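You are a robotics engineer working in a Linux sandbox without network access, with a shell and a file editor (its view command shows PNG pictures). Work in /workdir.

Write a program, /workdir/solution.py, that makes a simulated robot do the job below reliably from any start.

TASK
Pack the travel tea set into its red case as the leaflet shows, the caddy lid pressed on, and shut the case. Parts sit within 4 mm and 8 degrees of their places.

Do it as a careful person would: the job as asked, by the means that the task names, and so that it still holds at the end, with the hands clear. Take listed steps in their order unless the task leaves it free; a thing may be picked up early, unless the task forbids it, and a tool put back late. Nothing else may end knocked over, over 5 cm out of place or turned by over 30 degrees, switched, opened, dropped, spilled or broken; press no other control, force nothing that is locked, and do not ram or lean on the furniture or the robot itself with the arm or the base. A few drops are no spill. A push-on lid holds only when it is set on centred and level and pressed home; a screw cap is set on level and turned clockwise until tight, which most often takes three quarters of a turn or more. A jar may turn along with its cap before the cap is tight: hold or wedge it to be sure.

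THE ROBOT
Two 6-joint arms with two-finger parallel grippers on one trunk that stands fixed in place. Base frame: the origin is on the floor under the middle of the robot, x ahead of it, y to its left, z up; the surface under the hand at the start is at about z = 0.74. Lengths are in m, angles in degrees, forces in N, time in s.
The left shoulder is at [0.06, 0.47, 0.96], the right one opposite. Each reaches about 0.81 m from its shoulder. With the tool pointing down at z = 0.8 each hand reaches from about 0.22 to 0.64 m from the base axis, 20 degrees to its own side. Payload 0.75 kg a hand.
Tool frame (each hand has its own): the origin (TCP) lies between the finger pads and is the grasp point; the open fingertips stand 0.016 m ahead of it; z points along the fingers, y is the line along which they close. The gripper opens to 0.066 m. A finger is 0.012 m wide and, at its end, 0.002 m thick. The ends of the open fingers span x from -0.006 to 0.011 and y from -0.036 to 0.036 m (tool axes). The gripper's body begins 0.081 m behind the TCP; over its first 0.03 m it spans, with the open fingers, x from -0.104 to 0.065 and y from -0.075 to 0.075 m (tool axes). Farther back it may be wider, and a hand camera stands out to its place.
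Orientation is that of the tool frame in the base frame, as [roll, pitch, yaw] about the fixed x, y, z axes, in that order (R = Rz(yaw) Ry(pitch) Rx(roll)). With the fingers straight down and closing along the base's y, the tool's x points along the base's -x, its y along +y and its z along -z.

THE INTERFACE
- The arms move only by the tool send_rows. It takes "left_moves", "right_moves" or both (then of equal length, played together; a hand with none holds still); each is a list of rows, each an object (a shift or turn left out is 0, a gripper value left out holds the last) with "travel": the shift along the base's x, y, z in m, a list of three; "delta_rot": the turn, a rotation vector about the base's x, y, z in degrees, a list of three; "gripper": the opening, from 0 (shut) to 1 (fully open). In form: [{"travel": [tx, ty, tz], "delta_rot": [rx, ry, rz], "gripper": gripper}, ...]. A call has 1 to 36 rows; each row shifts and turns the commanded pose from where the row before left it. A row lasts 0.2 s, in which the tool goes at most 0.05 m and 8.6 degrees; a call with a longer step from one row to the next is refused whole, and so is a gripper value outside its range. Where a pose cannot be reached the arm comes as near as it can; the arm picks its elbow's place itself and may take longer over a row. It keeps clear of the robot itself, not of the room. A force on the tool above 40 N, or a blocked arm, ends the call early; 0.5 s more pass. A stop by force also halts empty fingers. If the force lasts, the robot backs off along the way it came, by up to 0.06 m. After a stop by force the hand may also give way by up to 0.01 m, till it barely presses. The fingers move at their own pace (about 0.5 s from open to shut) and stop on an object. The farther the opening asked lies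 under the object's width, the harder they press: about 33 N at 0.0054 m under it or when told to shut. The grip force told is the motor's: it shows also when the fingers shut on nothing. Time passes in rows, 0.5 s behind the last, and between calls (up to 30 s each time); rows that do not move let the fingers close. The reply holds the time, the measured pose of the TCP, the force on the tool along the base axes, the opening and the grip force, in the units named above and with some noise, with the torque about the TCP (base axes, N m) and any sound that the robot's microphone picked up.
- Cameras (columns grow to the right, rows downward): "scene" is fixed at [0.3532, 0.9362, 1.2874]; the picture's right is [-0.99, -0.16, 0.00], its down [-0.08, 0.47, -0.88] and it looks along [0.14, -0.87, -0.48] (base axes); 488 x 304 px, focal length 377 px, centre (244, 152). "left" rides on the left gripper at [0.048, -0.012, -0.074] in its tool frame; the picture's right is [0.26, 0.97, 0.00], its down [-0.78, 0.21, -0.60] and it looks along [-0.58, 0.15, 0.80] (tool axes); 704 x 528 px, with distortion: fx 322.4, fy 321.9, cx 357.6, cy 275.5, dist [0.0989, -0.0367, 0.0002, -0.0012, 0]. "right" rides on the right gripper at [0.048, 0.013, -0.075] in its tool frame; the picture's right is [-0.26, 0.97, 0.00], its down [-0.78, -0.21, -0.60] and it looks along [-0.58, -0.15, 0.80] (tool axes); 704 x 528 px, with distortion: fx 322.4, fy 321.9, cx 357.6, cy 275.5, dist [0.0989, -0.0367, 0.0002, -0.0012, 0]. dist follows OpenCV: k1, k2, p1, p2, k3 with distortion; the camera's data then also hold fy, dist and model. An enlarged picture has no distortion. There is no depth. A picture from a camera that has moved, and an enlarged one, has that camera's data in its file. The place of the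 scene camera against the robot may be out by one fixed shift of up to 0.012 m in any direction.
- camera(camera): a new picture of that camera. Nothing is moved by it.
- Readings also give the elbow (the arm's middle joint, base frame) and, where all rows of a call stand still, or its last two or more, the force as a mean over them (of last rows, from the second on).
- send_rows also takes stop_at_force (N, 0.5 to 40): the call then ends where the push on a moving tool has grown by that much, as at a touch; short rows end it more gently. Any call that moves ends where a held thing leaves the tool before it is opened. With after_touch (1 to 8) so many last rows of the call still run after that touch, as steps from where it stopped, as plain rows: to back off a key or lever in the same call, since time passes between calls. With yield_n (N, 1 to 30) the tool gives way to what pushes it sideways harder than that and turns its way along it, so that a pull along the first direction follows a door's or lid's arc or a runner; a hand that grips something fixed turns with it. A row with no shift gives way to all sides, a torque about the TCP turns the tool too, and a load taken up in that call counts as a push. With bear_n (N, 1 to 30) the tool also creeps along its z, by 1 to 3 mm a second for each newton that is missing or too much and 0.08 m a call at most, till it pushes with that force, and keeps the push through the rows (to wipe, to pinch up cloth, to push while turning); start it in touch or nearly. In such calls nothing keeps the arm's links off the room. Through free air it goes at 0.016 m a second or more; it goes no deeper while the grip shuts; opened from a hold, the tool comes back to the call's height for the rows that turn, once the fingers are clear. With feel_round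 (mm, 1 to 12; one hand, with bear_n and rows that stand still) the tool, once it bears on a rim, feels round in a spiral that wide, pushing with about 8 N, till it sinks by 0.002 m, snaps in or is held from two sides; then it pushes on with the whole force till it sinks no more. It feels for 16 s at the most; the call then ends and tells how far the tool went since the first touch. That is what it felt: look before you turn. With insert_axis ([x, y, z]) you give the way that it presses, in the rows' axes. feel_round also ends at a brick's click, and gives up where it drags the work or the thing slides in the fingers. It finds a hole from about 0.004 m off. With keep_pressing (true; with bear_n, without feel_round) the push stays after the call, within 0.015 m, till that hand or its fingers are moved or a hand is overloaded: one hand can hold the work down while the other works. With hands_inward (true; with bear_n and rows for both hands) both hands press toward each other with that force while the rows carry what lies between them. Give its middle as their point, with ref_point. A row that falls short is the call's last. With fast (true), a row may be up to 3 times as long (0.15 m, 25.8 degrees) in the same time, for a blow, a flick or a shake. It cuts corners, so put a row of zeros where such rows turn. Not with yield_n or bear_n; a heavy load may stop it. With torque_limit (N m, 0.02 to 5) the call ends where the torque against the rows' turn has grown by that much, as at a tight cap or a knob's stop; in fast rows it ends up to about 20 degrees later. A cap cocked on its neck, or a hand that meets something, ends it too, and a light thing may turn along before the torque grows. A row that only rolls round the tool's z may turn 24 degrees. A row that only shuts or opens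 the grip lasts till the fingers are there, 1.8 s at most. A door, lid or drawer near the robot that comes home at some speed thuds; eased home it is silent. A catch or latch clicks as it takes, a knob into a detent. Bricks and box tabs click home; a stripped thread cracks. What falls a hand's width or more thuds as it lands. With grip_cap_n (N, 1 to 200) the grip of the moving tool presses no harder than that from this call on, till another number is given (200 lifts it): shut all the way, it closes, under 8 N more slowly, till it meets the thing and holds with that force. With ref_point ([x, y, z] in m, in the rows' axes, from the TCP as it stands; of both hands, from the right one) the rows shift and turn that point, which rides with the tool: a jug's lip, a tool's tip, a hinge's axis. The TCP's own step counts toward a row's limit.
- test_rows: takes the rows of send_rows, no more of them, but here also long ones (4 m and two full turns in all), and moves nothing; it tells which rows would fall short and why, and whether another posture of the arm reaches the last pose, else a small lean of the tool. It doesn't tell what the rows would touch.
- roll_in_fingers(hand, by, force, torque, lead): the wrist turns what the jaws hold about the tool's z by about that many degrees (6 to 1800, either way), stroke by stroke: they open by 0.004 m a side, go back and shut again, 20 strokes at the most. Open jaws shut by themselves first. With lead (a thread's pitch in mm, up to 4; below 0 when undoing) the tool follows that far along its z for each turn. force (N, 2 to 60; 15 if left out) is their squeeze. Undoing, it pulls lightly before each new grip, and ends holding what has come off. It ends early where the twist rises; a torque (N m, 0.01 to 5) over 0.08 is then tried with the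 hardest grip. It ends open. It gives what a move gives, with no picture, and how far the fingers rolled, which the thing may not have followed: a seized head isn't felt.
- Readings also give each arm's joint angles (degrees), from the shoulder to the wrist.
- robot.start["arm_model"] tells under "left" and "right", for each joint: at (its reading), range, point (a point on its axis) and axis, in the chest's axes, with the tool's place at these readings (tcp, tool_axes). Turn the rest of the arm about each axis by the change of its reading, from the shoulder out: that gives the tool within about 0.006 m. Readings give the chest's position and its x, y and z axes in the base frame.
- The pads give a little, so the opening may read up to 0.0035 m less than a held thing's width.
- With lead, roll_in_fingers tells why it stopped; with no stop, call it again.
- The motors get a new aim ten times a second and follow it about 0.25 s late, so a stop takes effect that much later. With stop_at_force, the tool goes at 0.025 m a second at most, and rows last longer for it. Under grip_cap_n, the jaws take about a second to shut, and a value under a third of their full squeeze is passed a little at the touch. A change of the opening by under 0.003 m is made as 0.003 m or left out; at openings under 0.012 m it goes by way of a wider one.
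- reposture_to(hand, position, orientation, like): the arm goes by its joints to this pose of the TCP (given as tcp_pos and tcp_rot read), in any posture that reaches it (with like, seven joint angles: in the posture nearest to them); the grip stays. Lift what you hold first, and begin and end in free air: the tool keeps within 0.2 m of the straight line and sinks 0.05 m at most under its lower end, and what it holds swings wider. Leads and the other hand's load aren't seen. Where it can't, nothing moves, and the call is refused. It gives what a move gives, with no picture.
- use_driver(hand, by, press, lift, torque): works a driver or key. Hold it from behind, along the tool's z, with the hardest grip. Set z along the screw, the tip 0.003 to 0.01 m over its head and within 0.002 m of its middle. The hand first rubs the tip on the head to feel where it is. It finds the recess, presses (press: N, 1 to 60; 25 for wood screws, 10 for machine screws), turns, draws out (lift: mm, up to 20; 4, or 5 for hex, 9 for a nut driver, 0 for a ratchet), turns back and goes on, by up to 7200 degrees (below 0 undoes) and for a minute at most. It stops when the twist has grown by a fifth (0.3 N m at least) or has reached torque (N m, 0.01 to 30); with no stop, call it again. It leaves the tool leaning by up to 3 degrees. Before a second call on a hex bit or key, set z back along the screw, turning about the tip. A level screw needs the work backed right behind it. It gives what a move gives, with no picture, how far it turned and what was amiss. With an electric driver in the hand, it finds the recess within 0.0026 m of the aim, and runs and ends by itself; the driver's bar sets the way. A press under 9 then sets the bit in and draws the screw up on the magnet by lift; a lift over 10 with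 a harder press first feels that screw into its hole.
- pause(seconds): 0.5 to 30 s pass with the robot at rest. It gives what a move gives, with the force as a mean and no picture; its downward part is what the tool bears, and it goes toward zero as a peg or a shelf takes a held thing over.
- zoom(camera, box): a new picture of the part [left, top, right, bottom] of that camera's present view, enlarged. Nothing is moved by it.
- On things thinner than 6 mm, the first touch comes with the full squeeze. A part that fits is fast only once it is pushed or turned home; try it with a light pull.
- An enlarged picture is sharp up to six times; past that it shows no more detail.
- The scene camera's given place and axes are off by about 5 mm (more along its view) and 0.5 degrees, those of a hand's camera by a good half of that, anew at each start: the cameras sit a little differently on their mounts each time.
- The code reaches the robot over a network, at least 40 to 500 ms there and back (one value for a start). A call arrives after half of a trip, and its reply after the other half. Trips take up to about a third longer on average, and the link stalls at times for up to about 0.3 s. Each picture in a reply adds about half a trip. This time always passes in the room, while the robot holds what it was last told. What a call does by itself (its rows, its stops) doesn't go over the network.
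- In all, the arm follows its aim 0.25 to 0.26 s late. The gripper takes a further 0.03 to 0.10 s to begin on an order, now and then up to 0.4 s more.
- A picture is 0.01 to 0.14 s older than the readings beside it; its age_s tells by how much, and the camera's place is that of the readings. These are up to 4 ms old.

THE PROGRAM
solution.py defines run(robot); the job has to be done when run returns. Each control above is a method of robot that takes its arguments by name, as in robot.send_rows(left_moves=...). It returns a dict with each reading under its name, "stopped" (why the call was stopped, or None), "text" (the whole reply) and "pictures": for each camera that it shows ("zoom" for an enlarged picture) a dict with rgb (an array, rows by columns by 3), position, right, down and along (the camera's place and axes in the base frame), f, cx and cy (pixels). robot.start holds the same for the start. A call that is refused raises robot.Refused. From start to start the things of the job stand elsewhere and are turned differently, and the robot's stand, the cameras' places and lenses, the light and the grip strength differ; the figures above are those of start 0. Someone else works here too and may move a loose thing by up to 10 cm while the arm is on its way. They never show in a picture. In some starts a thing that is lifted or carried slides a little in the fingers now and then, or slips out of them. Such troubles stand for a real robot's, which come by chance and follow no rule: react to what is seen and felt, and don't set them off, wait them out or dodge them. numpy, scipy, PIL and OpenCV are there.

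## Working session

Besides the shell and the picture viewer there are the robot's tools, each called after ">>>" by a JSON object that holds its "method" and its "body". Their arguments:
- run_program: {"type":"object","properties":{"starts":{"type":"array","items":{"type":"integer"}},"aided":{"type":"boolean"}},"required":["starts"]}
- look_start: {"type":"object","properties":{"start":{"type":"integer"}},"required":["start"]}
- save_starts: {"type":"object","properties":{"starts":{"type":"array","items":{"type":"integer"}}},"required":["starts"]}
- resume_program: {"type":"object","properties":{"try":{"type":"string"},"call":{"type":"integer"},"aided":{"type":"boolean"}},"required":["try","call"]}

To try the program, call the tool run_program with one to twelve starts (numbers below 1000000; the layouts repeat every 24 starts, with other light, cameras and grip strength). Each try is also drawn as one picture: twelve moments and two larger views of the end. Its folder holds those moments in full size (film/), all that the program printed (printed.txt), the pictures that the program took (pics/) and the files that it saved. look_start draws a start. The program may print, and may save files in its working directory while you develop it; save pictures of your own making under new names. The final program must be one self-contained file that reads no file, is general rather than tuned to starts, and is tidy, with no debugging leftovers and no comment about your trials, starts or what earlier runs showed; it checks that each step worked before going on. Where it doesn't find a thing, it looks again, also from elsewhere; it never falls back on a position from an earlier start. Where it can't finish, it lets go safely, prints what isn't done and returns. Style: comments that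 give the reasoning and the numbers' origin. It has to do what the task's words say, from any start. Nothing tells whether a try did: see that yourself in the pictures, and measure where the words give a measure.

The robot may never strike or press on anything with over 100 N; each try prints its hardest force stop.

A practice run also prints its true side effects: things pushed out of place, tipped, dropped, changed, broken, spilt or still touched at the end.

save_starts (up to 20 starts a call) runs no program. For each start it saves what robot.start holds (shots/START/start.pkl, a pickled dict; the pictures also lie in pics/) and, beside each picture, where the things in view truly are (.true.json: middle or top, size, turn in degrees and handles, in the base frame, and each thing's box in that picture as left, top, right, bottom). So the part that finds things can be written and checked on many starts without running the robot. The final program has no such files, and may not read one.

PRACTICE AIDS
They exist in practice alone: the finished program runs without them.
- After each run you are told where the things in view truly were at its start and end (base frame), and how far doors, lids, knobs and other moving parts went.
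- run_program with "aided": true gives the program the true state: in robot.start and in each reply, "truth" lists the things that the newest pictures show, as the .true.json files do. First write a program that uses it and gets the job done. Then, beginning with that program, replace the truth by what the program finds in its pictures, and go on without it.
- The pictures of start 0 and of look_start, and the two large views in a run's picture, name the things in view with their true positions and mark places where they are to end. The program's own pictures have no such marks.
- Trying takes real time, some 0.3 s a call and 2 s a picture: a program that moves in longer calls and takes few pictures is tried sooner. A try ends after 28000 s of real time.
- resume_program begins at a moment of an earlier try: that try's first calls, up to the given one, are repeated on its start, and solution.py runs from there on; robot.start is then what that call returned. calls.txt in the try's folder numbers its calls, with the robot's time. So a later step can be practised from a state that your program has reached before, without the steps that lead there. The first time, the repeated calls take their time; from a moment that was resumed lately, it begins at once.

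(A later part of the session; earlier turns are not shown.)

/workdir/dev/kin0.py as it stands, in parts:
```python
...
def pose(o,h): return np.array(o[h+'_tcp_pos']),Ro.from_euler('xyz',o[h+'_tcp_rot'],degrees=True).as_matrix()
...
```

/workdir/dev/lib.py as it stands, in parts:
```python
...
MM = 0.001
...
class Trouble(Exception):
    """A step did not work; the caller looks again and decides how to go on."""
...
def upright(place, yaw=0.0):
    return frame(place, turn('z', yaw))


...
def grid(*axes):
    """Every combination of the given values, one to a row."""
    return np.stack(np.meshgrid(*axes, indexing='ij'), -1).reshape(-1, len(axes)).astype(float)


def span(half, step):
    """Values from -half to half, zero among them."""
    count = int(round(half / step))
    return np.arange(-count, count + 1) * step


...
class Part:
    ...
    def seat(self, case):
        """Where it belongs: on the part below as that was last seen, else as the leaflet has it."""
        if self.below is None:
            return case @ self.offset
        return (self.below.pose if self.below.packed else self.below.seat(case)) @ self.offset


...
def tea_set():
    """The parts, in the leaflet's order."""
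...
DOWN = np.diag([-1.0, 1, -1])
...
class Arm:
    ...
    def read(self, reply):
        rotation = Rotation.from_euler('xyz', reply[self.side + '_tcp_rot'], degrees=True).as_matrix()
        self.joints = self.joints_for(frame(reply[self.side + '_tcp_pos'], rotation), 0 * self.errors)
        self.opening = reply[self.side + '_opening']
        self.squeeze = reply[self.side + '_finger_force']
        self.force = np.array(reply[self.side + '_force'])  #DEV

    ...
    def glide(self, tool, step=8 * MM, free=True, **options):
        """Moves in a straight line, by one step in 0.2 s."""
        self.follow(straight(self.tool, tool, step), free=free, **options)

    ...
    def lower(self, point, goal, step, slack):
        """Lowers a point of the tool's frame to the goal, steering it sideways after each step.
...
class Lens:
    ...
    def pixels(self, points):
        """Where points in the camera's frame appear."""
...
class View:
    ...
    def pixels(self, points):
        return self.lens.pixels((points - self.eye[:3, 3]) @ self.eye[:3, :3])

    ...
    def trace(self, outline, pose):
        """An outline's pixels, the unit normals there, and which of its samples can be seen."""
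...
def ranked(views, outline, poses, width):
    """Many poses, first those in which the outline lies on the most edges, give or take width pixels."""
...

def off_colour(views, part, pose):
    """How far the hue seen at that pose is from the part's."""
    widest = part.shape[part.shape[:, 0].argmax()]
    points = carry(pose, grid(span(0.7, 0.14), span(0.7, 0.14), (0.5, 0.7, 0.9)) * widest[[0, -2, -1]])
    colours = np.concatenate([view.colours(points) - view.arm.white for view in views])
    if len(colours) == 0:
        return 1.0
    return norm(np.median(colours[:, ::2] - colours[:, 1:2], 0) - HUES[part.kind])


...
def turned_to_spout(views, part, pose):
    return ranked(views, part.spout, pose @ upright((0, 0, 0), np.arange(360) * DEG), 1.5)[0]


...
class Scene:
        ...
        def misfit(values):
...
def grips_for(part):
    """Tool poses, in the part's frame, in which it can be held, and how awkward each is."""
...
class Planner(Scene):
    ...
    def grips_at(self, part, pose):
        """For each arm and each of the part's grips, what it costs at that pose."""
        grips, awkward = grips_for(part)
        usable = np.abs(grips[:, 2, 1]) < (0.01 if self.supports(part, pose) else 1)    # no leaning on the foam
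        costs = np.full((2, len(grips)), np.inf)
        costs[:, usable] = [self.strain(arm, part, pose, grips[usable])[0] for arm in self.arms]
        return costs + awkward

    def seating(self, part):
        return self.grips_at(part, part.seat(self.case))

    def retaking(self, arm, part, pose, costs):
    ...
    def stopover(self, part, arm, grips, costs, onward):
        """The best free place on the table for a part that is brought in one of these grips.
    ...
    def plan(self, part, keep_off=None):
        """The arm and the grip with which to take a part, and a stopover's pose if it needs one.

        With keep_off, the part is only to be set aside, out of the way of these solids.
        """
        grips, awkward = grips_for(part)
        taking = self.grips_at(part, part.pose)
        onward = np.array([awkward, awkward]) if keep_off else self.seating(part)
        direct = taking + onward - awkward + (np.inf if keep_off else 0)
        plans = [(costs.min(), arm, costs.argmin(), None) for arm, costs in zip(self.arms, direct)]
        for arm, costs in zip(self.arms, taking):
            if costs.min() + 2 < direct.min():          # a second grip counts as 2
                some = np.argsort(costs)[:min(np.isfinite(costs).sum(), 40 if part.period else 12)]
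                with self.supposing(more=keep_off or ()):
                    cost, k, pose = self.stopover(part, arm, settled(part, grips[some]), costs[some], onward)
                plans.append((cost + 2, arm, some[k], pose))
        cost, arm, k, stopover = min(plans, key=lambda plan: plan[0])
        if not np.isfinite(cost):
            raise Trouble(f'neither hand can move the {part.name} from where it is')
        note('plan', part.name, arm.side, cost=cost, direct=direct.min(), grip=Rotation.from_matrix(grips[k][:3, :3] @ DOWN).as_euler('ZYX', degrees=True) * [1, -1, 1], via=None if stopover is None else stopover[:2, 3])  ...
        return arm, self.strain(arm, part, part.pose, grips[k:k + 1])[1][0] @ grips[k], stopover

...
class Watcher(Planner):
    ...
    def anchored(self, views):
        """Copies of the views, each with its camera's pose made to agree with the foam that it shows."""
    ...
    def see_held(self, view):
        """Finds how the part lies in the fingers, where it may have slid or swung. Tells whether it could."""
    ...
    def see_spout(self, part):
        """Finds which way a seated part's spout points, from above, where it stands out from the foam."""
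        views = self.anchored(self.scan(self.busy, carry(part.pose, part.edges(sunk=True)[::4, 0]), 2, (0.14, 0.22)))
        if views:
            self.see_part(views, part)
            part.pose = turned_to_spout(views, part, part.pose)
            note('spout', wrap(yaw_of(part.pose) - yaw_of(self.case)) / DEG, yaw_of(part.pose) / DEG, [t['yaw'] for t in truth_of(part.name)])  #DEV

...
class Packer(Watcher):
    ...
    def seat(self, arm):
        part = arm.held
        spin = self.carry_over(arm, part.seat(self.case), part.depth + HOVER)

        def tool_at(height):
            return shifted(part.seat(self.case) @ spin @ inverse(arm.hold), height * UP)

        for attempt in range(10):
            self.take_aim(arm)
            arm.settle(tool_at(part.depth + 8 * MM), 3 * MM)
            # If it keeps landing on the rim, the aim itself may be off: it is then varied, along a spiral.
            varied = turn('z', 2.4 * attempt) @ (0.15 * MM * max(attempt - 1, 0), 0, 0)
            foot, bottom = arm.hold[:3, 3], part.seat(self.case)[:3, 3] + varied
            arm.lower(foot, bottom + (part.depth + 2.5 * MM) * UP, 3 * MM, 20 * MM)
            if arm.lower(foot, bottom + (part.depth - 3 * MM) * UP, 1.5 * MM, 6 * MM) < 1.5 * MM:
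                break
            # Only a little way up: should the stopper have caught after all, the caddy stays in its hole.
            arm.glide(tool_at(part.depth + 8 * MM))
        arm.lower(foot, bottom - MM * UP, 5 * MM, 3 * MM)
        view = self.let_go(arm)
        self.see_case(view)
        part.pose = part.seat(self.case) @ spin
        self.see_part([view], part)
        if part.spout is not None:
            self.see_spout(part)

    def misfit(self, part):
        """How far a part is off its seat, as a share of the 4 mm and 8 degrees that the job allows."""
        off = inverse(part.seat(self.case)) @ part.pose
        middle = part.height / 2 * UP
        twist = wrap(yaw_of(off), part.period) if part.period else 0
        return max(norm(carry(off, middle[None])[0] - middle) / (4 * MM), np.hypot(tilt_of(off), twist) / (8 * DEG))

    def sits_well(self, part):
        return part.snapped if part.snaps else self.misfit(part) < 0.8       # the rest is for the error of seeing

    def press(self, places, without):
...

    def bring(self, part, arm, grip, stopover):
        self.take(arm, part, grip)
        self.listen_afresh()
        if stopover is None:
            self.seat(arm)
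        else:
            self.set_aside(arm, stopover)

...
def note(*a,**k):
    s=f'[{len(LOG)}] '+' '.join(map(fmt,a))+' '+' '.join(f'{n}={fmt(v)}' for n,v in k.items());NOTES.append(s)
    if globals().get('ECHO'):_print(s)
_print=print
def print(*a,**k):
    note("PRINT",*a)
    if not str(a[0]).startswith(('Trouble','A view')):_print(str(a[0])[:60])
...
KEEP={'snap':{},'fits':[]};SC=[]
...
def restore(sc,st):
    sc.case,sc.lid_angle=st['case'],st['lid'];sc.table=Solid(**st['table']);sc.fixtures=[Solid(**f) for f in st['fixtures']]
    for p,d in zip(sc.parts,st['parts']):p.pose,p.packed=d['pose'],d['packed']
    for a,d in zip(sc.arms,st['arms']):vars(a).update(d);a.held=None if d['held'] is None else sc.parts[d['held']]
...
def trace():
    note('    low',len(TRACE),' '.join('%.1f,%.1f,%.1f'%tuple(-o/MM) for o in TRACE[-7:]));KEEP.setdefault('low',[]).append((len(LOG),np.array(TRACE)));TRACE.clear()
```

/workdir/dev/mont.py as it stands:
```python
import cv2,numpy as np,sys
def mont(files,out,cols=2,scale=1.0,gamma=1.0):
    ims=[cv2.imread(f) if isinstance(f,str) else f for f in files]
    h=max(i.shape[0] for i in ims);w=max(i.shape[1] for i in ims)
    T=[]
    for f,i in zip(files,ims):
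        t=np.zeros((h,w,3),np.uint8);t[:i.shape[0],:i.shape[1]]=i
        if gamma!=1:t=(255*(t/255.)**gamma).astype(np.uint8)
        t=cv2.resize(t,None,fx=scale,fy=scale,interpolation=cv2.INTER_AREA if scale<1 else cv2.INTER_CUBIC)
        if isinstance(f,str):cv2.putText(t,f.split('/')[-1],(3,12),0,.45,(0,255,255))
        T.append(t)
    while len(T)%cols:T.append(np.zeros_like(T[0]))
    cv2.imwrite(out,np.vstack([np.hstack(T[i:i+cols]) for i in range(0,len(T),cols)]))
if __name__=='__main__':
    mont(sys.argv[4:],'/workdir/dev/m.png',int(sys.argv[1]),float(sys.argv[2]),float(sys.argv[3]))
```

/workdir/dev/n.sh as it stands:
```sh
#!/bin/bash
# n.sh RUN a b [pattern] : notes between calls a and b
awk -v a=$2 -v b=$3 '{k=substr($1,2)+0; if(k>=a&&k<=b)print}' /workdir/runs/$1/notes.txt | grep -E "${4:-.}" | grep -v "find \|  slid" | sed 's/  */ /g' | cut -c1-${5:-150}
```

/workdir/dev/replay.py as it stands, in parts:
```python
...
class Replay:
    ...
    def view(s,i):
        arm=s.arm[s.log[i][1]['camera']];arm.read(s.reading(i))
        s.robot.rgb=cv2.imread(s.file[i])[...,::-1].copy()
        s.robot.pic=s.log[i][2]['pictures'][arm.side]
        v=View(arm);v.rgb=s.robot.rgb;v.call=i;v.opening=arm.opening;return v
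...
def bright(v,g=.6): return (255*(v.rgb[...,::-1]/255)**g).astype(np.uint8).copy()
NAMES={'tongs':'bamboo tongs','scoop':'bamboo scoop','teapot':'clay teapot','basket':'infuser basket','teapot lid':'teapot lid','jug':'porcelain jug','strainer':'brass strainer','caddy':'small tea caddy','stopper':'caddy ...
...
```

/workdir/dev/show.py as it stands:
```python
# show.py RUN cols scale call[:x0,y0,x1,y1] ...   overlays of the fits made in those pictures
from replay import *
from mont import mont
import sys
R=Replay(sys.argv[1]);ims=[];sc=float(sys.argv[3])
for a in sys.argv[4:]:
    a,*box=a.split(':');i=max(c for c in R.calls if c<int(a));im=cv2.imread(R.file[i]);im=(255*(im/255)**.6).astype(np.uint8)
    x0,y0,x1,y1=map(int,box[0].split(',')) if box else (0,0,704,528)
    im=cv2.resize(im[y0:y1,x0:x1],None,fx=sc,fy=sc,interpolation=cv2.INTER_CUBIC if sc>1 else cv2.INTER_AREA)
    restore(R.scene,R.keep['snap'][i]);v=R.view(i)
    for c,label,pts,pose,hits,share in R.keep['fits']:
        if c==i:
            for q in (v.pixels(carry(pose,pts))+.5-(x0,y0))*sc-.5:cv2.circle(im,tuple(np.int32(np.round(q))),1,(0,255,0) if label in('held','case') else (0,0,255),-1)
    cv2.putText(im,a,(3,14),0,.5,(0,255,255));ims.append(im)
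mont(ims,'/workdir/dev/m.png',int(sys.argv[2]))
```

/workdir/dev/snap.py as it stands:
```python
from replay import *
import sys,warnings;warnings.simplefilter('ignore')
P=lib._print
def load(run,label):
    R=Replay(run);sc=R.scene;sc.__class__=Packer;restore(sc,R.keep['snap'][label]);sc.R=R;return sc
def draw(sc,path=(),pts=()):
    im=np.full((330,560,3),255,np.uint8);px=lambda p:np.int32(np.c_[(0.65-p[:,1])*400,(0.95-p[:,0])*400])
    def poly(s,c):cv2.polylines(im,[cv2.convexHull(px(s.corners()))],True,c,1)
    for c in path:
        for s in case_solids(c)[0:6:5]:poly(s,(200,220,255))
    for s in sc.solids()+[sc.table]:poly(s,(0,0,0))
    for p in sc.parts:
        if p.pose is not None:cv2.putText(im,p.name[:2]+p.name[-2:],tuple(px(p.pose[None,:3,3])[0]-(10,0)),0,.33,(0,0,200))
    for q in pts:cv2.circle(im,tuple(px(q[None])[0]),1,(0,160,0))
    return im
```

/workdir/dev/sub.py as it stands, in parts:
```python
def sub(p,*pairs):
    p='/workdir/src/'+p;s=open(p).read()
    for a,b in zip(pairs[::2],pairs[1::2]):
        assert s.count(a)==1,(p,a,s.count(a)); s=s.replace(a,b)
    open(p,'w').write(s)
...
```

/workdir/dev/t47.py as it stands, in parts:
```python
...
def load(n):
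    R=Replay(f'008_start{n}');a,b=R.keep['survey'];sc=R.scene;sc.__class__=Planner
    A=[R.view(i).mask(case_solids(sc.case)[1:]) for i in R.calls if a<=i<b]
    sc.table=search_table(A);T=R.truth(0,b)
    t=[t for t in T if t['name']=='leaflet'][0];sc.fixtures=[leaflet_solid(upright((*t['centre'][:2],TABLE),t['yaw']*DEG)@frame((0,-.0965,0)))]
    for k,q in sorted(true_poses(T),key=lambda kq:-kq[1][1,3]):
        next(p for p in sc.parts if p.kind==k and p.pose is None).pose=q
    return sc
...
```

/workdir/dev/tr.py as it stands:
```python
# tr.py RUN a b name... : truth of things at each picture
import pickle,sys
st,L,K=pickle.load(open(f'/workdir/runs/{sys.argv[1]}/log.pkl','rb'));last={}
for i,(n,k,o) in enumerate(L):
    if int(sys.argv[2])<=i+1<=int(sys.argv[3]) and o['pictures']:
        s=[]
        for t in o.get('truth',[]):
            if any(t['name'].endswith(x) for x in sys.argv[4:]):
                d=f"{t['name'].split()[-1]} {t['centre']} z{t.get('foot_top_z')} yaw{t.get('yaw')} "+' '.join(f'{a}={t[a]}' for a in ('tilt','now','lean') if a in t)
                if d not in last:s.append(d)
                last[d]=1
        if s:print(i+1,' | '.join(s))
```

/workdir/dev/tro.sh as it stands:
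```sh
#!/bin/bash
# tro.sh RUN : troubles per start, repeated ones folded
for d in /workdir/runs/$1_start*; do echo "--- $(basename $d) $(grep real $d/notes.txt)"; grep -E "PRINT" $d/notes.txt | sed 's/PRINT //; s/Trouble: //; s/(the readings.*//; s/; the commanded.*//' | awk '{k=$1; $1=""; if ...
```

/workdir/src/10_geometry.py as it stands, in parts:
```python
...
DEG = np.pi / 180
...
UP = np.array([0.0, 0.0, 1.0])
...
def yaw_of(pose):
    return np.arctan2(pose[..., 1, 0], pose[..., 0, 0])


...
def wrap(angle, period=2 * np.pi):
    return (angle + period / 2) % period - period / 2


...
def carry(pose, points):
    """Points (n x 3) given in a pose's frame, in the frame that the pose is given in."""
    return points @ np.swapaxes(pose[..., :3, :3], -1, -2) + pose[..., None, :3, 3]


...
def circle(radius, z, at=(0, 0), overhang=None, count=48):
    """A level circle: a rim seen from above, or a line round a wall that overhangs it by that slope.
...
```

```bash
cd /workdir/dev && cat > t70.py <<'E'
# see_held again on given stored views (RUN:call), drawn
from snap import *
from mont import mont
lib.ECHO=1;ims=[]
for a in sys.argv[1:]:
    r,n=a.split(':');R=Replay(r);sc=R.scene;sc.__class__=Packer;c=max(c for c in R.calls if c<int(n))
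    restore(sc,R.keep['snap'][c]);v=R.view(c);sc.see_held(v);_,_,pts,pose,*_=lib.KEEP['fits'][-1];im=bright(v)
    for q in v.pixels(carry(pose,pts)):cv2.circle(im,tuple(np.int32(np.round(q))),1,(0,255,0),-1)
    ims.append(im[:420,150:570])
mont(ims,'/workdir/dev/m.png',3)
E
python3 t70.py 025_start15:711 025_start18:474 025_start13:371; ./n.sh 025_start13 330 410 'see|PRINT|spout|plan'; python3 tr.py 025_start13 330 410 jug
```

```text
[0]   see held 69/78 [-0.1,0.4,0.8,0.4,0.6,-0.6] 
[0]   see held 69/85 [-1.6,0.3,2.1,0.1,0.2,-0.1] 
[0]   see held 113/153 [0.,-0.,-0.1,-0.1,-0.,0.] 
[347] see case 30/30 [-0.2,-0.3,0.1,-0.,-0.,-0.1] 
[347] see jug 143/166 [1.,0.6,-0.1,-0.,0.,-0.2] 
[351] see jug 270/322 [0.7,0.3,0.,-0.,-0.,-0.] 
[351] spout 175.95 82.99 [-93.] 
[351] plan jug right cost=0.49 direct=0.49 grip=[52.5,10.,-0.] via=None
[354] see jug 125/162 [1.6,1.1,-0.1,-0.,-0.,173.3] 
[365] see jug 106/150 [1.8,0.9,-0.1,-0.1,-0.,173.9] 
[368] see held 105/152 [0.7,-0.4,-0.2,-0.8,0.1,0.2] 
[371] see held 113/153 [0.,-0.,-0.1,-0.1,-0.,0.] 
[371] see case 73/73 [1.6,0.5,-0.4,0.,-0.,0.] 
[386] see case 89/89 [-0.1,-0.,-0.1,-0.,-0.,-0.1] 
[386] see jug 111/162 [1.1,-0.,0.,0.,-0.,-2.5] 
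[390] see jug 225/294 [1.,-0.1,0.,0.,0.,-1.5] 
[390] spout -173.48 93.53 [93.] 
[390] plan jug right cost=0.48 direct=0.48 grip=[-135.,10.,-0.] via=None
[392] see jug 144/162 [1.3,0.1,0.,0.,0.1,-174.1] 
[401] see jug 128/152 [1.1,0.1,0.1,0.1,0.1,-174.5] 
[404] see held 133/149 [0.5,-0.5,-0.5,0.2,0.5,-0.9] 
[407] see held 128/148 [0.,0.,0.,-0.,0.,-0.6] 
[407] see case 72/72 [-0.2,-0.,-0.3,-0.,0.,-0.1] 
347 jug [0.446, -0.059, 0.787] z[0.754, 0.821] yaw-93.0 tilt=0
368 jug [0.445, -0.059, 0.824] z[0.791, 0.858] yaw-94.0 tilt=0
371 jug [0.455, -0.059, 0.83] z[0.796, 0.864] yaw92.0 tilt=0
386 jug [0.456, -0.06, 0.787] z[0.754, 0.821] yaw93.0 tilt=0
404 jug [0.455, -0.06, 0.821] z[0.787, 0.855] yaw94.0 tilt=1
407 jug [0.443, -0.06, 0.827] z[0.793, 0.861] yaw-92.0 tilt=1
```

View /workdir/dev/m.png

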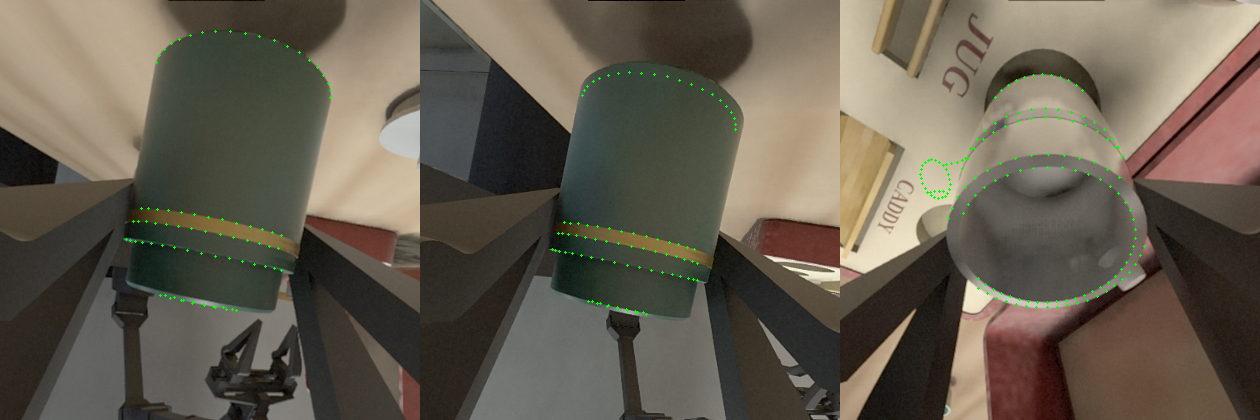

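```bash
cd /workdir/dev && cat > t71.py <<'E'
# the spout checks again: score over the yaw, best against truth
from snap import *
from mont import mont
ims=[]
for f in [f for r in sys.argv[1:] for f in sorted(glob.glob(f'/workdir/runs/{r}*'))]:
    R=Replay(f);sc=R.scene;sc.__class__=Packer
    N=open(f+'/notes.txt').read().split('\n')
    for j,l in enumerate(N):
        if '] spout' in l:
            n=int(l.split(']')[0][1:]);name=N[j-1].split()[2];cs=[c for c in R.calls if n-4<=c<n]
            restore(sc,R.keep['snap'][cs[-1]]);part=next(p for p in sc.parts if p.name==name)
            views=sc.anchored([R.view(c) for c in cs]);sc.scan=lambda *a:views;sc.anchored=lambda v:v
            y0=yaw_of(part.pose);sc.see_spout(part);del sc.scan,sc.anchored
            t=[t['yaw'] for c in cs for t in R.log[c][2].get('truth',[]) if t['name']==NAMES[name]]
            e=wrap(yaw_of(part.pose)-t[0]*DEG)/DEG
            P(f[14:],n,name,'before %.1f'%(wrap(y0-t[0]*DEG)/DEG),'err %.1f'%e,'true off %.1f'%(wrap(t[0]*DEG-yaw_of(sc.case))/DEG),end=' | ' if name=='teapot' else '\n')
            if abs(e)>5:
                for v in views:
                    im=bright(v);px,_,seen=v.trace(part.spout,part.pose)
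                    for q in px[seen]:cv2.circle(im,tuple(np.int32(np.round(q))),1,(0,255,0),-1)
                    im[v.free==0]//=2
                    ims.append(cv2.getRectSubPix(im,(300,300),tuple(map(float,v.pixels(part.pose[:3,3]+part.height*UP)))))
if ims:mont(ims,'/workdir/dev/m.png',4)
E
python3 t71.py 025
```

```text
025_start11 240 teapot before 0.3 err 0.5 true off -2.0 | 025_start11 358 jug before -0.2 err -0.0 true off 0.2
025_start13 231 teapot before 6.5 err 1.1 true off -6.7 | 025_start13 351 jug before -0.2 err 176.0 true off -0.0
025_start13 390 jug before 171.5 err 0.5 true off -174.0
025_start13 423 jug before 0.0 err -0.0 true off 0.0
025_start15 524 teapot before 0.2 err 0.1 true off -0.4 | 025_start15 639 jug before 0.0 err 0.1 true off -0.2
025_start16 179 teapot before -0.6 err -0.3 true off 1.8 | 025_start16 297 jug before -1.0 err -0.8 true off -0.1
025_start17 473 teapot before -12.4 err 0.4 true off 12.0 | 025_start17 517 teapot before 0.3 err 0.6 true off -0.0 | 025_start17 679 jug before 0.4 err 0.0 true off -1.8
025_start18 288 teapot before -0.1 err -0.1 true off -0.1 | 025_start18 417 jug before -0.4 err -0.4 true off 0.0
025_start19 211 teapot before 0.1 err 0.4 true off 1.4 | 025_start19 349 jug before -0.2 err -0.3 true off 4.4
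025_start2 242 teapot before 0.2 err 0.6 true off -0.0 | 025_start2 377 jug before 0.8 err 0.9 true off -0.8
025_start20 196 teapot before -0.1 err 0.2 true off 0.3 | 025_start20 305 jug before -0.1 err 0.1 true off -0.8
025_start21 277 teapot before -0.7 err -0.5 true off 1.1 | 025_start22 193 teapot before -0.1 err 0.4 true off 0.7 | 025_start22 361 jug before -0.1 err -0.1 true off -0.1
025_start23 316 teapot before -0.6 err -0.6 true off -0.3 | 025_start23 444 jug before -1.1 err -1.3 true off 0.7
```

View /workdir/dev/m.png

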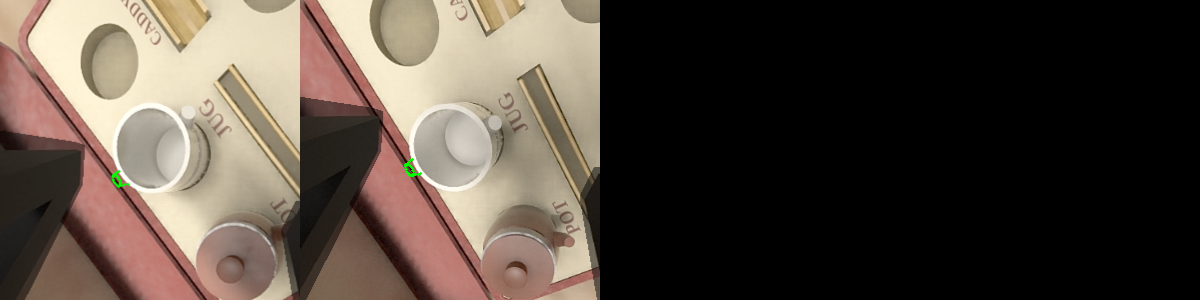

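```bash
cd /workdir/dev && python3 - <<'E'
from sub import *
sub('50_finding.py','''def off_colour(views, part, pose):
    """How far the hue seen at that pose is from the part's."""
    widest = part.shape[part.shape[:, 0].argmax()]
    points = carry(pose, grid(span(0.7, 0.14), span(0.7, 0.14), (0.5, 0.7, 0.9)) * widest[[0, -2, -1]])
    colours = np.concatenate([view.colours(points) - view.arm.white for view in views])
''','''def off_colour(views, part, pose, points=None):
    """How far the hue seen at that pose is from the part's: all over it, or at some of its points."""
    if points is None:
        widest = part.shape[part.shape[:, 0].argmax()]
        points = grid(span(0.7, 0.14), span(0.7, 0.14), (0.5, 0.7, 0.9)) * widest[[0, -2, -1]]
    colours = np.concatenate([view.colours(carry(pose, points)) - view.arm.white for view in views])
''','''    return ranked(views, part.spout, pose @ upright((0, 0, 0), np.arange(360) * DEG), 1.5)[0]
''','''    """The pose, turned so that the spout's outline lies on edges and has the part's own colour within it."""
    poses = pose @ upright((0, 0, 0), np.arange(360) * DEG)
    within = (part.spout[:, 0] + part.spout[:, 0].mean(0)) / 2
    off = np.array([off_colour(views, part, pose, within) for pose in poses])
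    return ranked(views, part.spout, poses[off < off.min() + 0.2], 1.5)[0]
''')
sub('70_planning.py','''        return self.grips_at(part, part.seat(self.case))
''','''        """What each arm and grip cost at the part's seat. Past 45 degrees of tilt the camera sees a seat edge on."""
        grazing = grips_for(part)[0][:, 2, 0] < -np.sin(47 * DEG)
        return self.grips_at(part, part.seat(self.case)) + grazing * (3 if part.play < MM else 0.5)
''',"""        note('plan', part.name, arm.side, cost=cost, direct=direct.min(), grip=Rotation.from_matrix(grips[k][:3, :3] @ DOWN).as_euler('ZYX', degrees=True) * [1, -1, 1], via=None if stopover is None else stopover[:2, 3])  #DEV
""","""        self.noted = dict(cost=cost, direct=direct.min(), grip=Rotation.from_matrix(grips[k][:3, :3] @ DOWN).as_euler('ZYX', degrees=True) * [1, -1, 1], via=None if stopover is None else stopover[:2, 3])  #DEV
""")
sub('90_packing.py','''            if arm.lower(foot, bottom + (part.depth - 3 * MM) * UP, 1.5 * MM, 6 * MM) < 1.5 * MM:
                break
''','''            if arm.lower(foot, bottom + (part.depth - 3 * MM) * UP, 1.5 * MM, 7 * MM) < 1.5 * MM:
                # It is let go only once it is well inside; what is tight goes no deeper by itself.
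                left = arm.lower(foot, bottom, 3 * MM, (3 if part.is_tight else 9) * MM)
                if part.is_tight or left < part.depth / 2 + 2 * MM:
                    break
''','''            arm.glide(tool_at(part.depth + 8 * MM))
        arm.lower(foot, bottom - MM * UP, 5 * MM, 3 * MM)
''','''            arm.glide(tool_at(part.depth + 8 * MM))
        else:
            raise Trouble(f'the {part.name} does not go into its seat')
''','''    def bring(self, part, arm, grip, stopover):
''','''    def bring(self, part, arm, grip, stopover):
        note('plan', part.name, arm.side, **self.noted)  #DEV
''','''    def sits_well(self, part):
        return part.snapped if part.snaps else self.misfit(part) < 0.8       # the rest is for the error of seeing
''','''    def sits_well(self, part):
        return part.snapped if part.snaps else self.misfit(part) < 0.7       # the rest is for the error of seeing
''')
E
python3 build.py; python3 t71.py 025 | tr '|' '\n' | awk '{print $7}' | tr '\n' ' '; cat t62.py; python3 -c "
from lib import *
import lib
g=grips_for(tea_set()[7])[0];lib._print(np.round(np.arcsin(g[:,2,0])/DEG))"
```

```text
2351 lines
0.5 -0.0 1.1 -0.0 0.5 -0.0 0.1 0.1 -0.3 -0.8 0.4 0.6 0.0 -0.1 -0.4 0.4 -0.3 0.6 0.9 0.2 0.1 -0.5 0.4 -0.1 -0.6 -1.3 from snap import *
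for run in sys.argv[1:]:
    sc=load(run,'place_case');R=sc.R;m=R.keep['marks']['place_case']
    cs=[c for c in R.calls if c<m][-14:];views=[R.view(c).mask(case_solids(sc.case)[1:]) for c in cs]
    T=dict(true_poses(R.truth(0,m)));o=[]
    for p in sc.parts:
        if p.period:
            f=fit_standing(views,p,p.pose@upright((0,0,0),0 if p.is_bar else 1));o.append(f'{p.name} {wrap(yaw_of(p.pose)-yaw_of(T[p.name]),p.period)/DEG:.0f}->{wrap(yaw_of(f.pose)-yaw_of(T[p.name]),p.period)/DEG:.0f} ({f.share:.2f})')
    P(run,*o)
[ 45.  40.  35.  30.  25.  20.  15.  10.   5.   0.  -5. -10. -15. -20.
 -25. -30. -35. -40. -45. -50. -55.]
```

```bash
cd /workdir/dev && ./tro.sh 025 | head -90; grep -h "left the tool" ../runs/0{19,20,21,22,23,25}*/notes.txt | grep STOPPED | wc -l;  grep  "left the tool" ../runs/0{19,20,21,22,23,25}*/notes.txt | grep STOPPED | cut -c1-200
```

```text
--- 025_start11 [844] real 1837.51 cpu 102.52 
[842]  The tea set is packed and the case is shut. x1
--- 025_start13 [451] real 973.51 cpu 83.24 
[76]  there is no place for the case at which all can be reached x14
[447]  Not done, as no way on was found. The case is not shut. Not packed: strainer, caddy, stopper, caddy lid, cup 1, c
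--- 025_start15 [1194] real 2108.41 cpu 272.01 
[78]  the strainer is not where it was x1
[132]  the left arm: stopped in row 1 (left hand): the force on the tool passed its limit at 40 N x1
[241]  the tongs is not where it was x1
[340]  the right arm: stopped in row 5 (right hand): the force on the tool passed its limit at 40 N x1
[823]  the caddy is not where it was x1
[896]  the caddy is nowhere to be seen x2
[971]  the left arm: stopped in row 5 (left hand): the force on the tool passed its limit at 40 N x1
[1043]  the caddy is nowhere to be seen x3
[1190]  Not done, as no way on was found. The case is not shut. Not packed: caddy, stopper, caddy lid, cup 1, cup 2, cup
--- 025_start16 [757] real 1470.15 cpu 100.00 
[210]  the teapot lid is not where it was x1
[311]  the right arm: stopped in row 24 (right hand): the held thing left the tool x1
[384]  the strainer is nowhere to be seen x6
[753]  Not done, as no way on was found. The case is not shut. Not packed: strainer, caddy, stopper, caddy lid, cup 1, c
--- 025_start17 [1163] real 2600.62 cpu 250.90 
[219]  the left arm: stopped in row 4 (left hand): the held thing left the tool x1
[226]  the left arm: fell short x1
[1161]  The tea set is packed and the case is shut. x1
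--- 025_start18 [1067] real 2029.16 cpu 114.68 
[290]  the basket is not where it was x1
[503]  the case is not where it was x1
[521]  the caddy is not where it was x1
[854]  the tongs has left its place x1
[1065]  The tea set is packed and the case is shut. x1
--- 025_start19 [762] real 1619.30 cpu 101.99 
[760]  The tea set is packed and the case is shut. x1
--- 025_start2 [785] real 1613.02 cpu 118.63 
[783]  The tea set is packed and the case is shut. x1
--- 025_start20 [676] real 1308.27 cpu 69.87 
[674]  The tea set is packed and the case is shut. x1
--- 025_start21 [305] real 699.91 cpu 83.63 
[105]  there is no place for the case at which all can be reached x14
[301]  Not done, as no way on was found. The case is not shut. Not packed: basket, teapot lid, jug, strainer, caddy, sto
--- 025_start22 [816] real 1613.41 cpu 93.60 
[814]  The tea set is packed and the case is shut. x1
--- 025_start23 [835] real 1810.89 cpu 121.93 
[833]  The tea set is packed and the case is shut. x1
3
../runs/022_start3/notes.txt:[205] STOPPED stopped in row 1 (right hand): the held thing left the tool; the commanded pose is now the measured one 
../runs/025_start16/notes.txt:[311] STOPPED stopped in row 24 (right hand): the held thing left the tool; the commanded pose is now the measured one 
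../runs/025_start17/notes.txt:[219] STOPPED stopped in row 4 (left hand): the held thing left the tool; the commanded pose is now the measured one 
```

```bash
cd /workdir/dev && ./n.sh 025_start15 70 135 | grep -v "plan " | tail -32; python3 - <<'E'
import pickle,numpy as np
st,L,K=pickle.load(open('/workdir/runs/025_start15/log.pkl','rb'))
for i in list(range(118,134)):
    n,k,o=L[i]
    if n=='send_rows':
        s='left' if 'left_moves' in k else 'right'
        print(i+1,s,len(k[s+'_moves']),np.round(1000*np.sum([r['travel'] for r in k[s+'_moves']],0),1),o[s+'_tcp_pos'],o[s+'_force'],o[s+'_opening'])
E
```

```text
[76] leaflet 2.66 285 0.66 [634.68,336.55,746.45] -90.08 
[76] taken caddy lid 0.65 
[76] taken basket 0.61 
[76] taken cup 0.60 
[76] taken stopper 0.52 
[76] taken jug 0.49 
[76] taken scoop 0.49 
[76] taken cup 0.46 
[76] taken cup 0.44 
[76] taken teapot lid 0.42 
[76] taken caddy 0.41 
[76] taken cup 0.40 
[76] taken tongs 0.34 
[76] taken strainer 0.32 
[76] taken teapot 0.19 
[76] ===== place_case t 134.00 
[76] case to [0.4,-0.04] -100.00 165.59 strainer 
[78] see strainer 22/113 [-0.6,-5.8,-1.9,0.,0.,0.] 
[78] hue 0.33 
[78] PRINT Trouble: the strainer is not where it was 
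[83] see case 357/358 [-0.1,0.5,-0.2,0.,-0.,-0.] 
[89] taken strainer 0.43 
[89] ===== place_case' t 186.90 
[89] case to [0.4,-0.04] -100.00 165.62 
[89] stroke left [145.,-64.5,-9.] 15.00 30 of 43 
[91] see case 101/111 [0.7,-0.2,-0.7,-0.,-0.,0.] 
[98] low 7 -0.3,0.6,20.5 1.6,-1.6,21.0 1.1,-1.5,16.7 0.9,-1.5,12.8 0.6,-0.9,5.6 -0.1,-0.3,0.5 -0.7,0.0,-0.8 
[100] pinch 27.70 24.00 
[132] STOPPED stopped in row 1 (left hand): the force on the tool passed its limit at 40 N (the readings are from after the stop); the commanded pose 
[132] PRINT Trouble: the left arm: stopped in row 1 (left hand): the force on the tool passed its limit at 40 N (the readings are from after the stop)
119 left 5 [-9.5 -7.  -0.4] [0.3335, 0.0783, 0.7723] [-2.2, 2.6, -4.2] 0.027
120 left 5 [-10.2  -9.    0.5] [0.3232, 0.0681, 0.7718] [2.8, -7.6, -4.4] 0.027
121 left 5 [-8.3 -7.9  0.7] [0.3139, 0.0619, 0.7725] [-0.7, -0.3, -3.9] 0.027
122 left 5 [ -7.1 -10.8  -0.1] [0.3086, 0.0505, 0.7728] [-0.2, -0.9, -2.8] 0.027
123 left 5 [-8.6 -9.5 -0.5] [0.3009, 0.0403, 0.7709] [7.0, -15.5, -1.8] 0.027
124 left 5 [-7.1 -9.8  1.1] [0.2936, 0.0332, 0.7724] [-3.9, 6.7, -3.5] 0.027
125 left 5 [ -5.6 -12.9  -0.3] [0.2868, 0.0176, 0.7718] [3.6, -12.0, -3.9] 0.027
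126 left 5 [-3.9 -9.1  0.1] [0.2817, 0.0089, 0.772] [-0.4, 0.7, -3.3] 0.027
127 left 5 [ -3.2 -11.8  -0. ] [0.2799, -0.0027, 0.7727] [-7.1, 15.6, -3.3] 0.027
128 left 5 [ -4.5 -12.   -0.6] [0.2753, -0.0152, 0.7706] [-4.6, 8.8, -2.9] 0.027
129 left 5 [ -2.5 -11.6   1.3] [0.2729, -0.0269, 0.7718] [-3.5, 5.2, -2.1] 0.027
130 left 5 [ -0.6 -14.7   3. ] [0.2733, -0.0419, 0.7724] [-4.3, 8.8, -2.9] 0.027
131 left 1 [-3.2 -2.6 -0.2] [0.2735, -0.0429, 0.7786] [-11.6, 30.7, -0.5] 0.027
132 left 2 [0. 0. 0.] [0.2761, -0.0494, 0.7969] [3.0, -8.2, 1.4] 0.0371
133 left 1 [ 2.2 -5.2 17.6] [0.2773, -0.0524, 0.8062] [6.2, -15.3, -1.4] 0.0371
134 right 19 [-270.1 -191.5  -74.4] [0.3112, -0.4701, 0.9241] [-4.5, 0.6, 1.5] 0.0659
```

```bash
cd /workdir/dev && ./n.sh 025_start15 236 375 | grep -v "plan " | tail -42; python3 tr.py 025_start15 60 375 tongs | tail -12
```

```text
[245] see case 339/364 [-0.5,-1.3,0.3,0.,-0.,0.1] 
[251] see tongs 163/441 [2.,2.8,0.,-0.,0.,1.7] 
[251] hue 0.11 
[257] see tongs 193/494 [2.2,-0.7,0.,0.,0.,-0.3] 
[257] hue 0.14 
[270] see tongs 314/835 [2.7,-2.2,0.,0.,0.1,-0.3] 
[270] hue 0.10 
[283] see tongs 326/883 [1.6,-2.6,-0.,0.,0.,-0.5] 
[283] hue 0.08 
[311] see tongs 262/713 [3.2,-4.9,0.1,0.,0.1,-0.1] 
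[311] see tongs 374/702 [4.4,0.2,7.,-2.2,-4.7,4.1] 
[311] ===== pack tongs' t 615.40 
[314] see tongs 62/162 [0.4,1.6,0.,0.,0.,4.9] 
[314] see tongs 116/162 [-3.3,1.7,0.5,-1.1,-5.5,5.8] 
[317] settle 2 [1.32,0.45,-0.21] 
[322] low 6 1.3,0.4,16.8 1.0,-0.4,11.1 1.3,-0.2,8.8 2.8,1.5,8.3 2.3,0.6,3.1 1.1,0.1,-0.1 
[324] see tongs 99/162 [-3.7,2.,0.,-0.,0.,6.3] 
[324] see tongs 120/162 [0.8,1.6,2.7,-2.1,-0.4,6.8] 
[325] opening 14.80 width 16.00 
[327] see held 80/131 [2.5,0.,5.3,-0.1,-5.9,0.4] 
[329] see held 84/124 [5.6,-0.2,0.3,-0.3,-2.4,-0.4] 
[329] see case 70/75 [0.1,-0.3,-0.6,0.,-0.,-0.1] 
[334] low 4 0.0,-0.4,8.0 0.4,0.0,7.9 1.4,1.3,7.2 -0.1,-1.7,-4.9 
[337] low 4 -0.1,-1.7,0.6 -0.2,-1.8,0.6 0.6,0.3,3.4 0.9,0.7,3.7 
[339] see held 97/129 [-3.3,0.2,-0.3,0.2,-3.4,-0.2] 
[339] see case 60/66 [-0.4,0.2,1.8,0.,0.1,-0.] 
[340] STOPPED stopped in row 5 (right hand): the force on the tool passed its limit at 40 N (the readings are from after the stop); the commanded pose
[340] PRINT Trouble: the right arm: stopped in row 5 (right hand): the force on the tool passed its limit at 40 N (the readings are from after the sto
[343] see case 231/241 [-0.1,-0.6,-0.8,-0.,0.,0.1] 
[345] see held 92/131 [-2.1,-0.2,0.9,0.,0.1,0.2] 
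[351] low 5 1.8,0.9,9.6 2.4,1.2,9.3 2.0,1.1,5.3 1.6,0.6,1.3 0.9,0.0,0.1 
[354] low 4 0.9,0.0,5.1 0.4,-0.7,3.2 -0.1,-0.7,2.2 -0.4,-0.8,-0.0 
[354] aside [-0.37,-0.81,-3.03] 
[359] see tongs 145/162 [-1.,0.6,-1.2,0.,-0.1,-1.5] 
[359] ===== pack tongs'' t 681.60 
[361] see tongs 154/162 [0.6,-0.2,0.1,0.,-0.,-0.] 
[366] low 5 1.2,0.8,18.8 2.9,1.4,15.7 2.5,0.9,8.4 1.3,-0.0,2.7 1.1,-0.3,-0.4 
[368] see tongs 148/162 [-0.2,0.3,-0.2,-0.,-0.,0.1] 
[369] opening 14.80 width 16.00 
[371] see held 127/134 [0.2,-0.2,-1.6,-0.3,0.5,0.8] 
[373] see held 124/135 [-0.9,0.1,-0.2,-0.3,0.5,0.1] 
[373] see case 72/75 [0.5,0.2,-1.,0.,-0.,-0.1] 
202 tongs [0.418, 0.012, 0.807] z[0.798, 0.817] yaw-101.0 tilt=2
226 tongs [0.413, 0.015, 0.777] z[0.763, 0.791] yaw-100.0 tilt=27
238 tongs [0.411, 0.015, 0.777] z[0.763, 0.792] yaw-102.0 tilt=27
241 tongs [0.418, 0.012, 0.777] z[0.763, 0.791] yaw-94.0 tilt=25
327 tongs [0.416, 0.011, 0.809] z[0.801, 0.818] yaw-96.0 tilt=2
329 tongs [0.414, 0.016, 0.808] z[0.792, 0.823] yaw-102.0 tilt=6
339 tongs [0.415, 0.022, 0.792] z[0.78, 0.805] yaw-102.0 tilt=4
343 tongs [0.384, -0.047, 1.044] z[1.028, 1.061] yaw-162.0 tilt=30
345 tongs [0.331, -0.271, 0.785] z[0.769, 0.8] yaw-166.0 tilt=6
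359 tongs [0.327, -0.273, 0.748] z[0.74, 0.756] yaw-166.0 tilt=0
371 tongs [0.327, -0.275, 0.768] z[0.76, 0.776] yaw-167.0 tilt=0
373 tongs [0.414, 0.017, 0.797] z[0.786, 0.807] yaw-100.0 tilt=2
```

```bash
cd /workdir/dev; ./n.sh 025_start15 175 242 | grep -v "plan " | tail -24; python3 tr.py 025_start15 60 242 tongs "tea case"| tail -8; python3 show.py 025_start15 3 0.65 202 226 238
```

```text
[179] low 5 0.2,0.3,16.3 1.1,-0.3,15.4 4.6,-2.7,12.8 2.6,-1.7,4.9 0.8,-0.9,-0.2 
[181] see tongs 109/162 [0.,0.2,0.4,-0.,-0.,0.2] 
[182] opening 14.80 width 16.00 
[184] see held 59/72 [-0.4,0.4,1.9,0.2,0.3,1.] 
[187] see held 63/78 [0.2,-0.3,-1.2,-0.3,-0.5,-0.1] 
[187] see case 58/63 [0.5,0.8,-0.2,-0.,0.,0.1] 
[191] settle 3 [2.86,-3.89,12.54] 
[196] low 6 2.9,-4.0,17.9 2.5,-3.5,13.4 -0.2,0.1,2.0 -0.0,-0.3,2.4 -0.0,-0.3,2.4 -0.9,0.8,-2.2 
[200] low 5 -0.9,0.8,3.3 -0.7,0.7,2.8 -0.3,0.2,3.6 0.1,0.1,3.6 0.2,-0.1,3.7 
[202] see held 68/78 [-0.1,-0.,0.,-0.3,-0.1,-0.] 
[202] see case 62/69 [-0.4,-0.5,-0.2,-0.,-0.,-0.] 
[206] settle 3 [3.04,-4.52,16.46] 
[214] low 9 0.4,-1.0,7.3 -0.3,-0.1,5.2 -0.5,0.1,2.4 -0.7,0.2,2.3 -0.3,-0.3,2.4 0.1,-0.7,2.8 0.9,-1.9,-0.2 
[216] low 3 0.9,-1.9,5.3 0.3,-0.8,2.0 -1.1,0.9,-3.3 
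[218] low 3 -1.1,0.9,1.7 -1.2,1.0,1.6 -0.1,-0.5,4.4 
[224] settle 3 [3.7,-4.77,25.62] 
[226] see case 90/97 [1.,0.8,0.4,-0.,0.,-0.1] 
[226] see tongs 83/162 [-1.7,5.3,0.,-0.,0.,0.5] 
[229] see tongs 91/162 [-7.5,8.1,-0.,-0.,-0.,0.9] 
[236] low 7 1.8,-2.0,17.3 2.1,-0.7,17.4 1.6,2.1,15.7 0.3,0.4,7.4 1.0,1.0,4.9 2.8,1.5,3.1 3.1,-1.2,-1.2 
[238] see tongs 56/162 [-5.9,11.9,-0.,-0.,-0.,0.6] 
[238] see tongs 74/156 [-9.3,7.4,6.5,7.,-8.5,-0.2] 
[239] opening 6.10 width 16.00 
[241] PRINT Trouble: the tongs is not where it was 
136 case [0.435, -0.027, 0.756] z[0.74, 0.772] yaw-156.0 tilt=0
170 case [0.407, -0.042, 0.756] z[0.74, 0.772] yaw-101.0 tilt=0
184 tongs [0.61, 0.2, 0.77] z[0.762, 0.778] yaw101.0 tilt=0
187 tongs [0.416, 0.015, 0.803] z[0.792, 0.814] yaw-100.0 tilt=3
202 tongs [0.418, 0.012, 0.807] z[0.798, 0.817] yaw-101.0 tilt=2
226 tongs [0.413, 0.015, 0.777] z[0.763, 0.791] yaw-100.0 tilt=27
238 tongs [0.411, 0.015, 0.777] z[0.763, 0.792] yaw-102.0 tilt=27
241 case [0.406, -0.042, 0.756] z[0.74, 0.772] yaw-101.0 tilt=0 | tongs [0.418, 0.012, 0.777] z[0.763, 0.791] yaw-94.0 tilt=25
```

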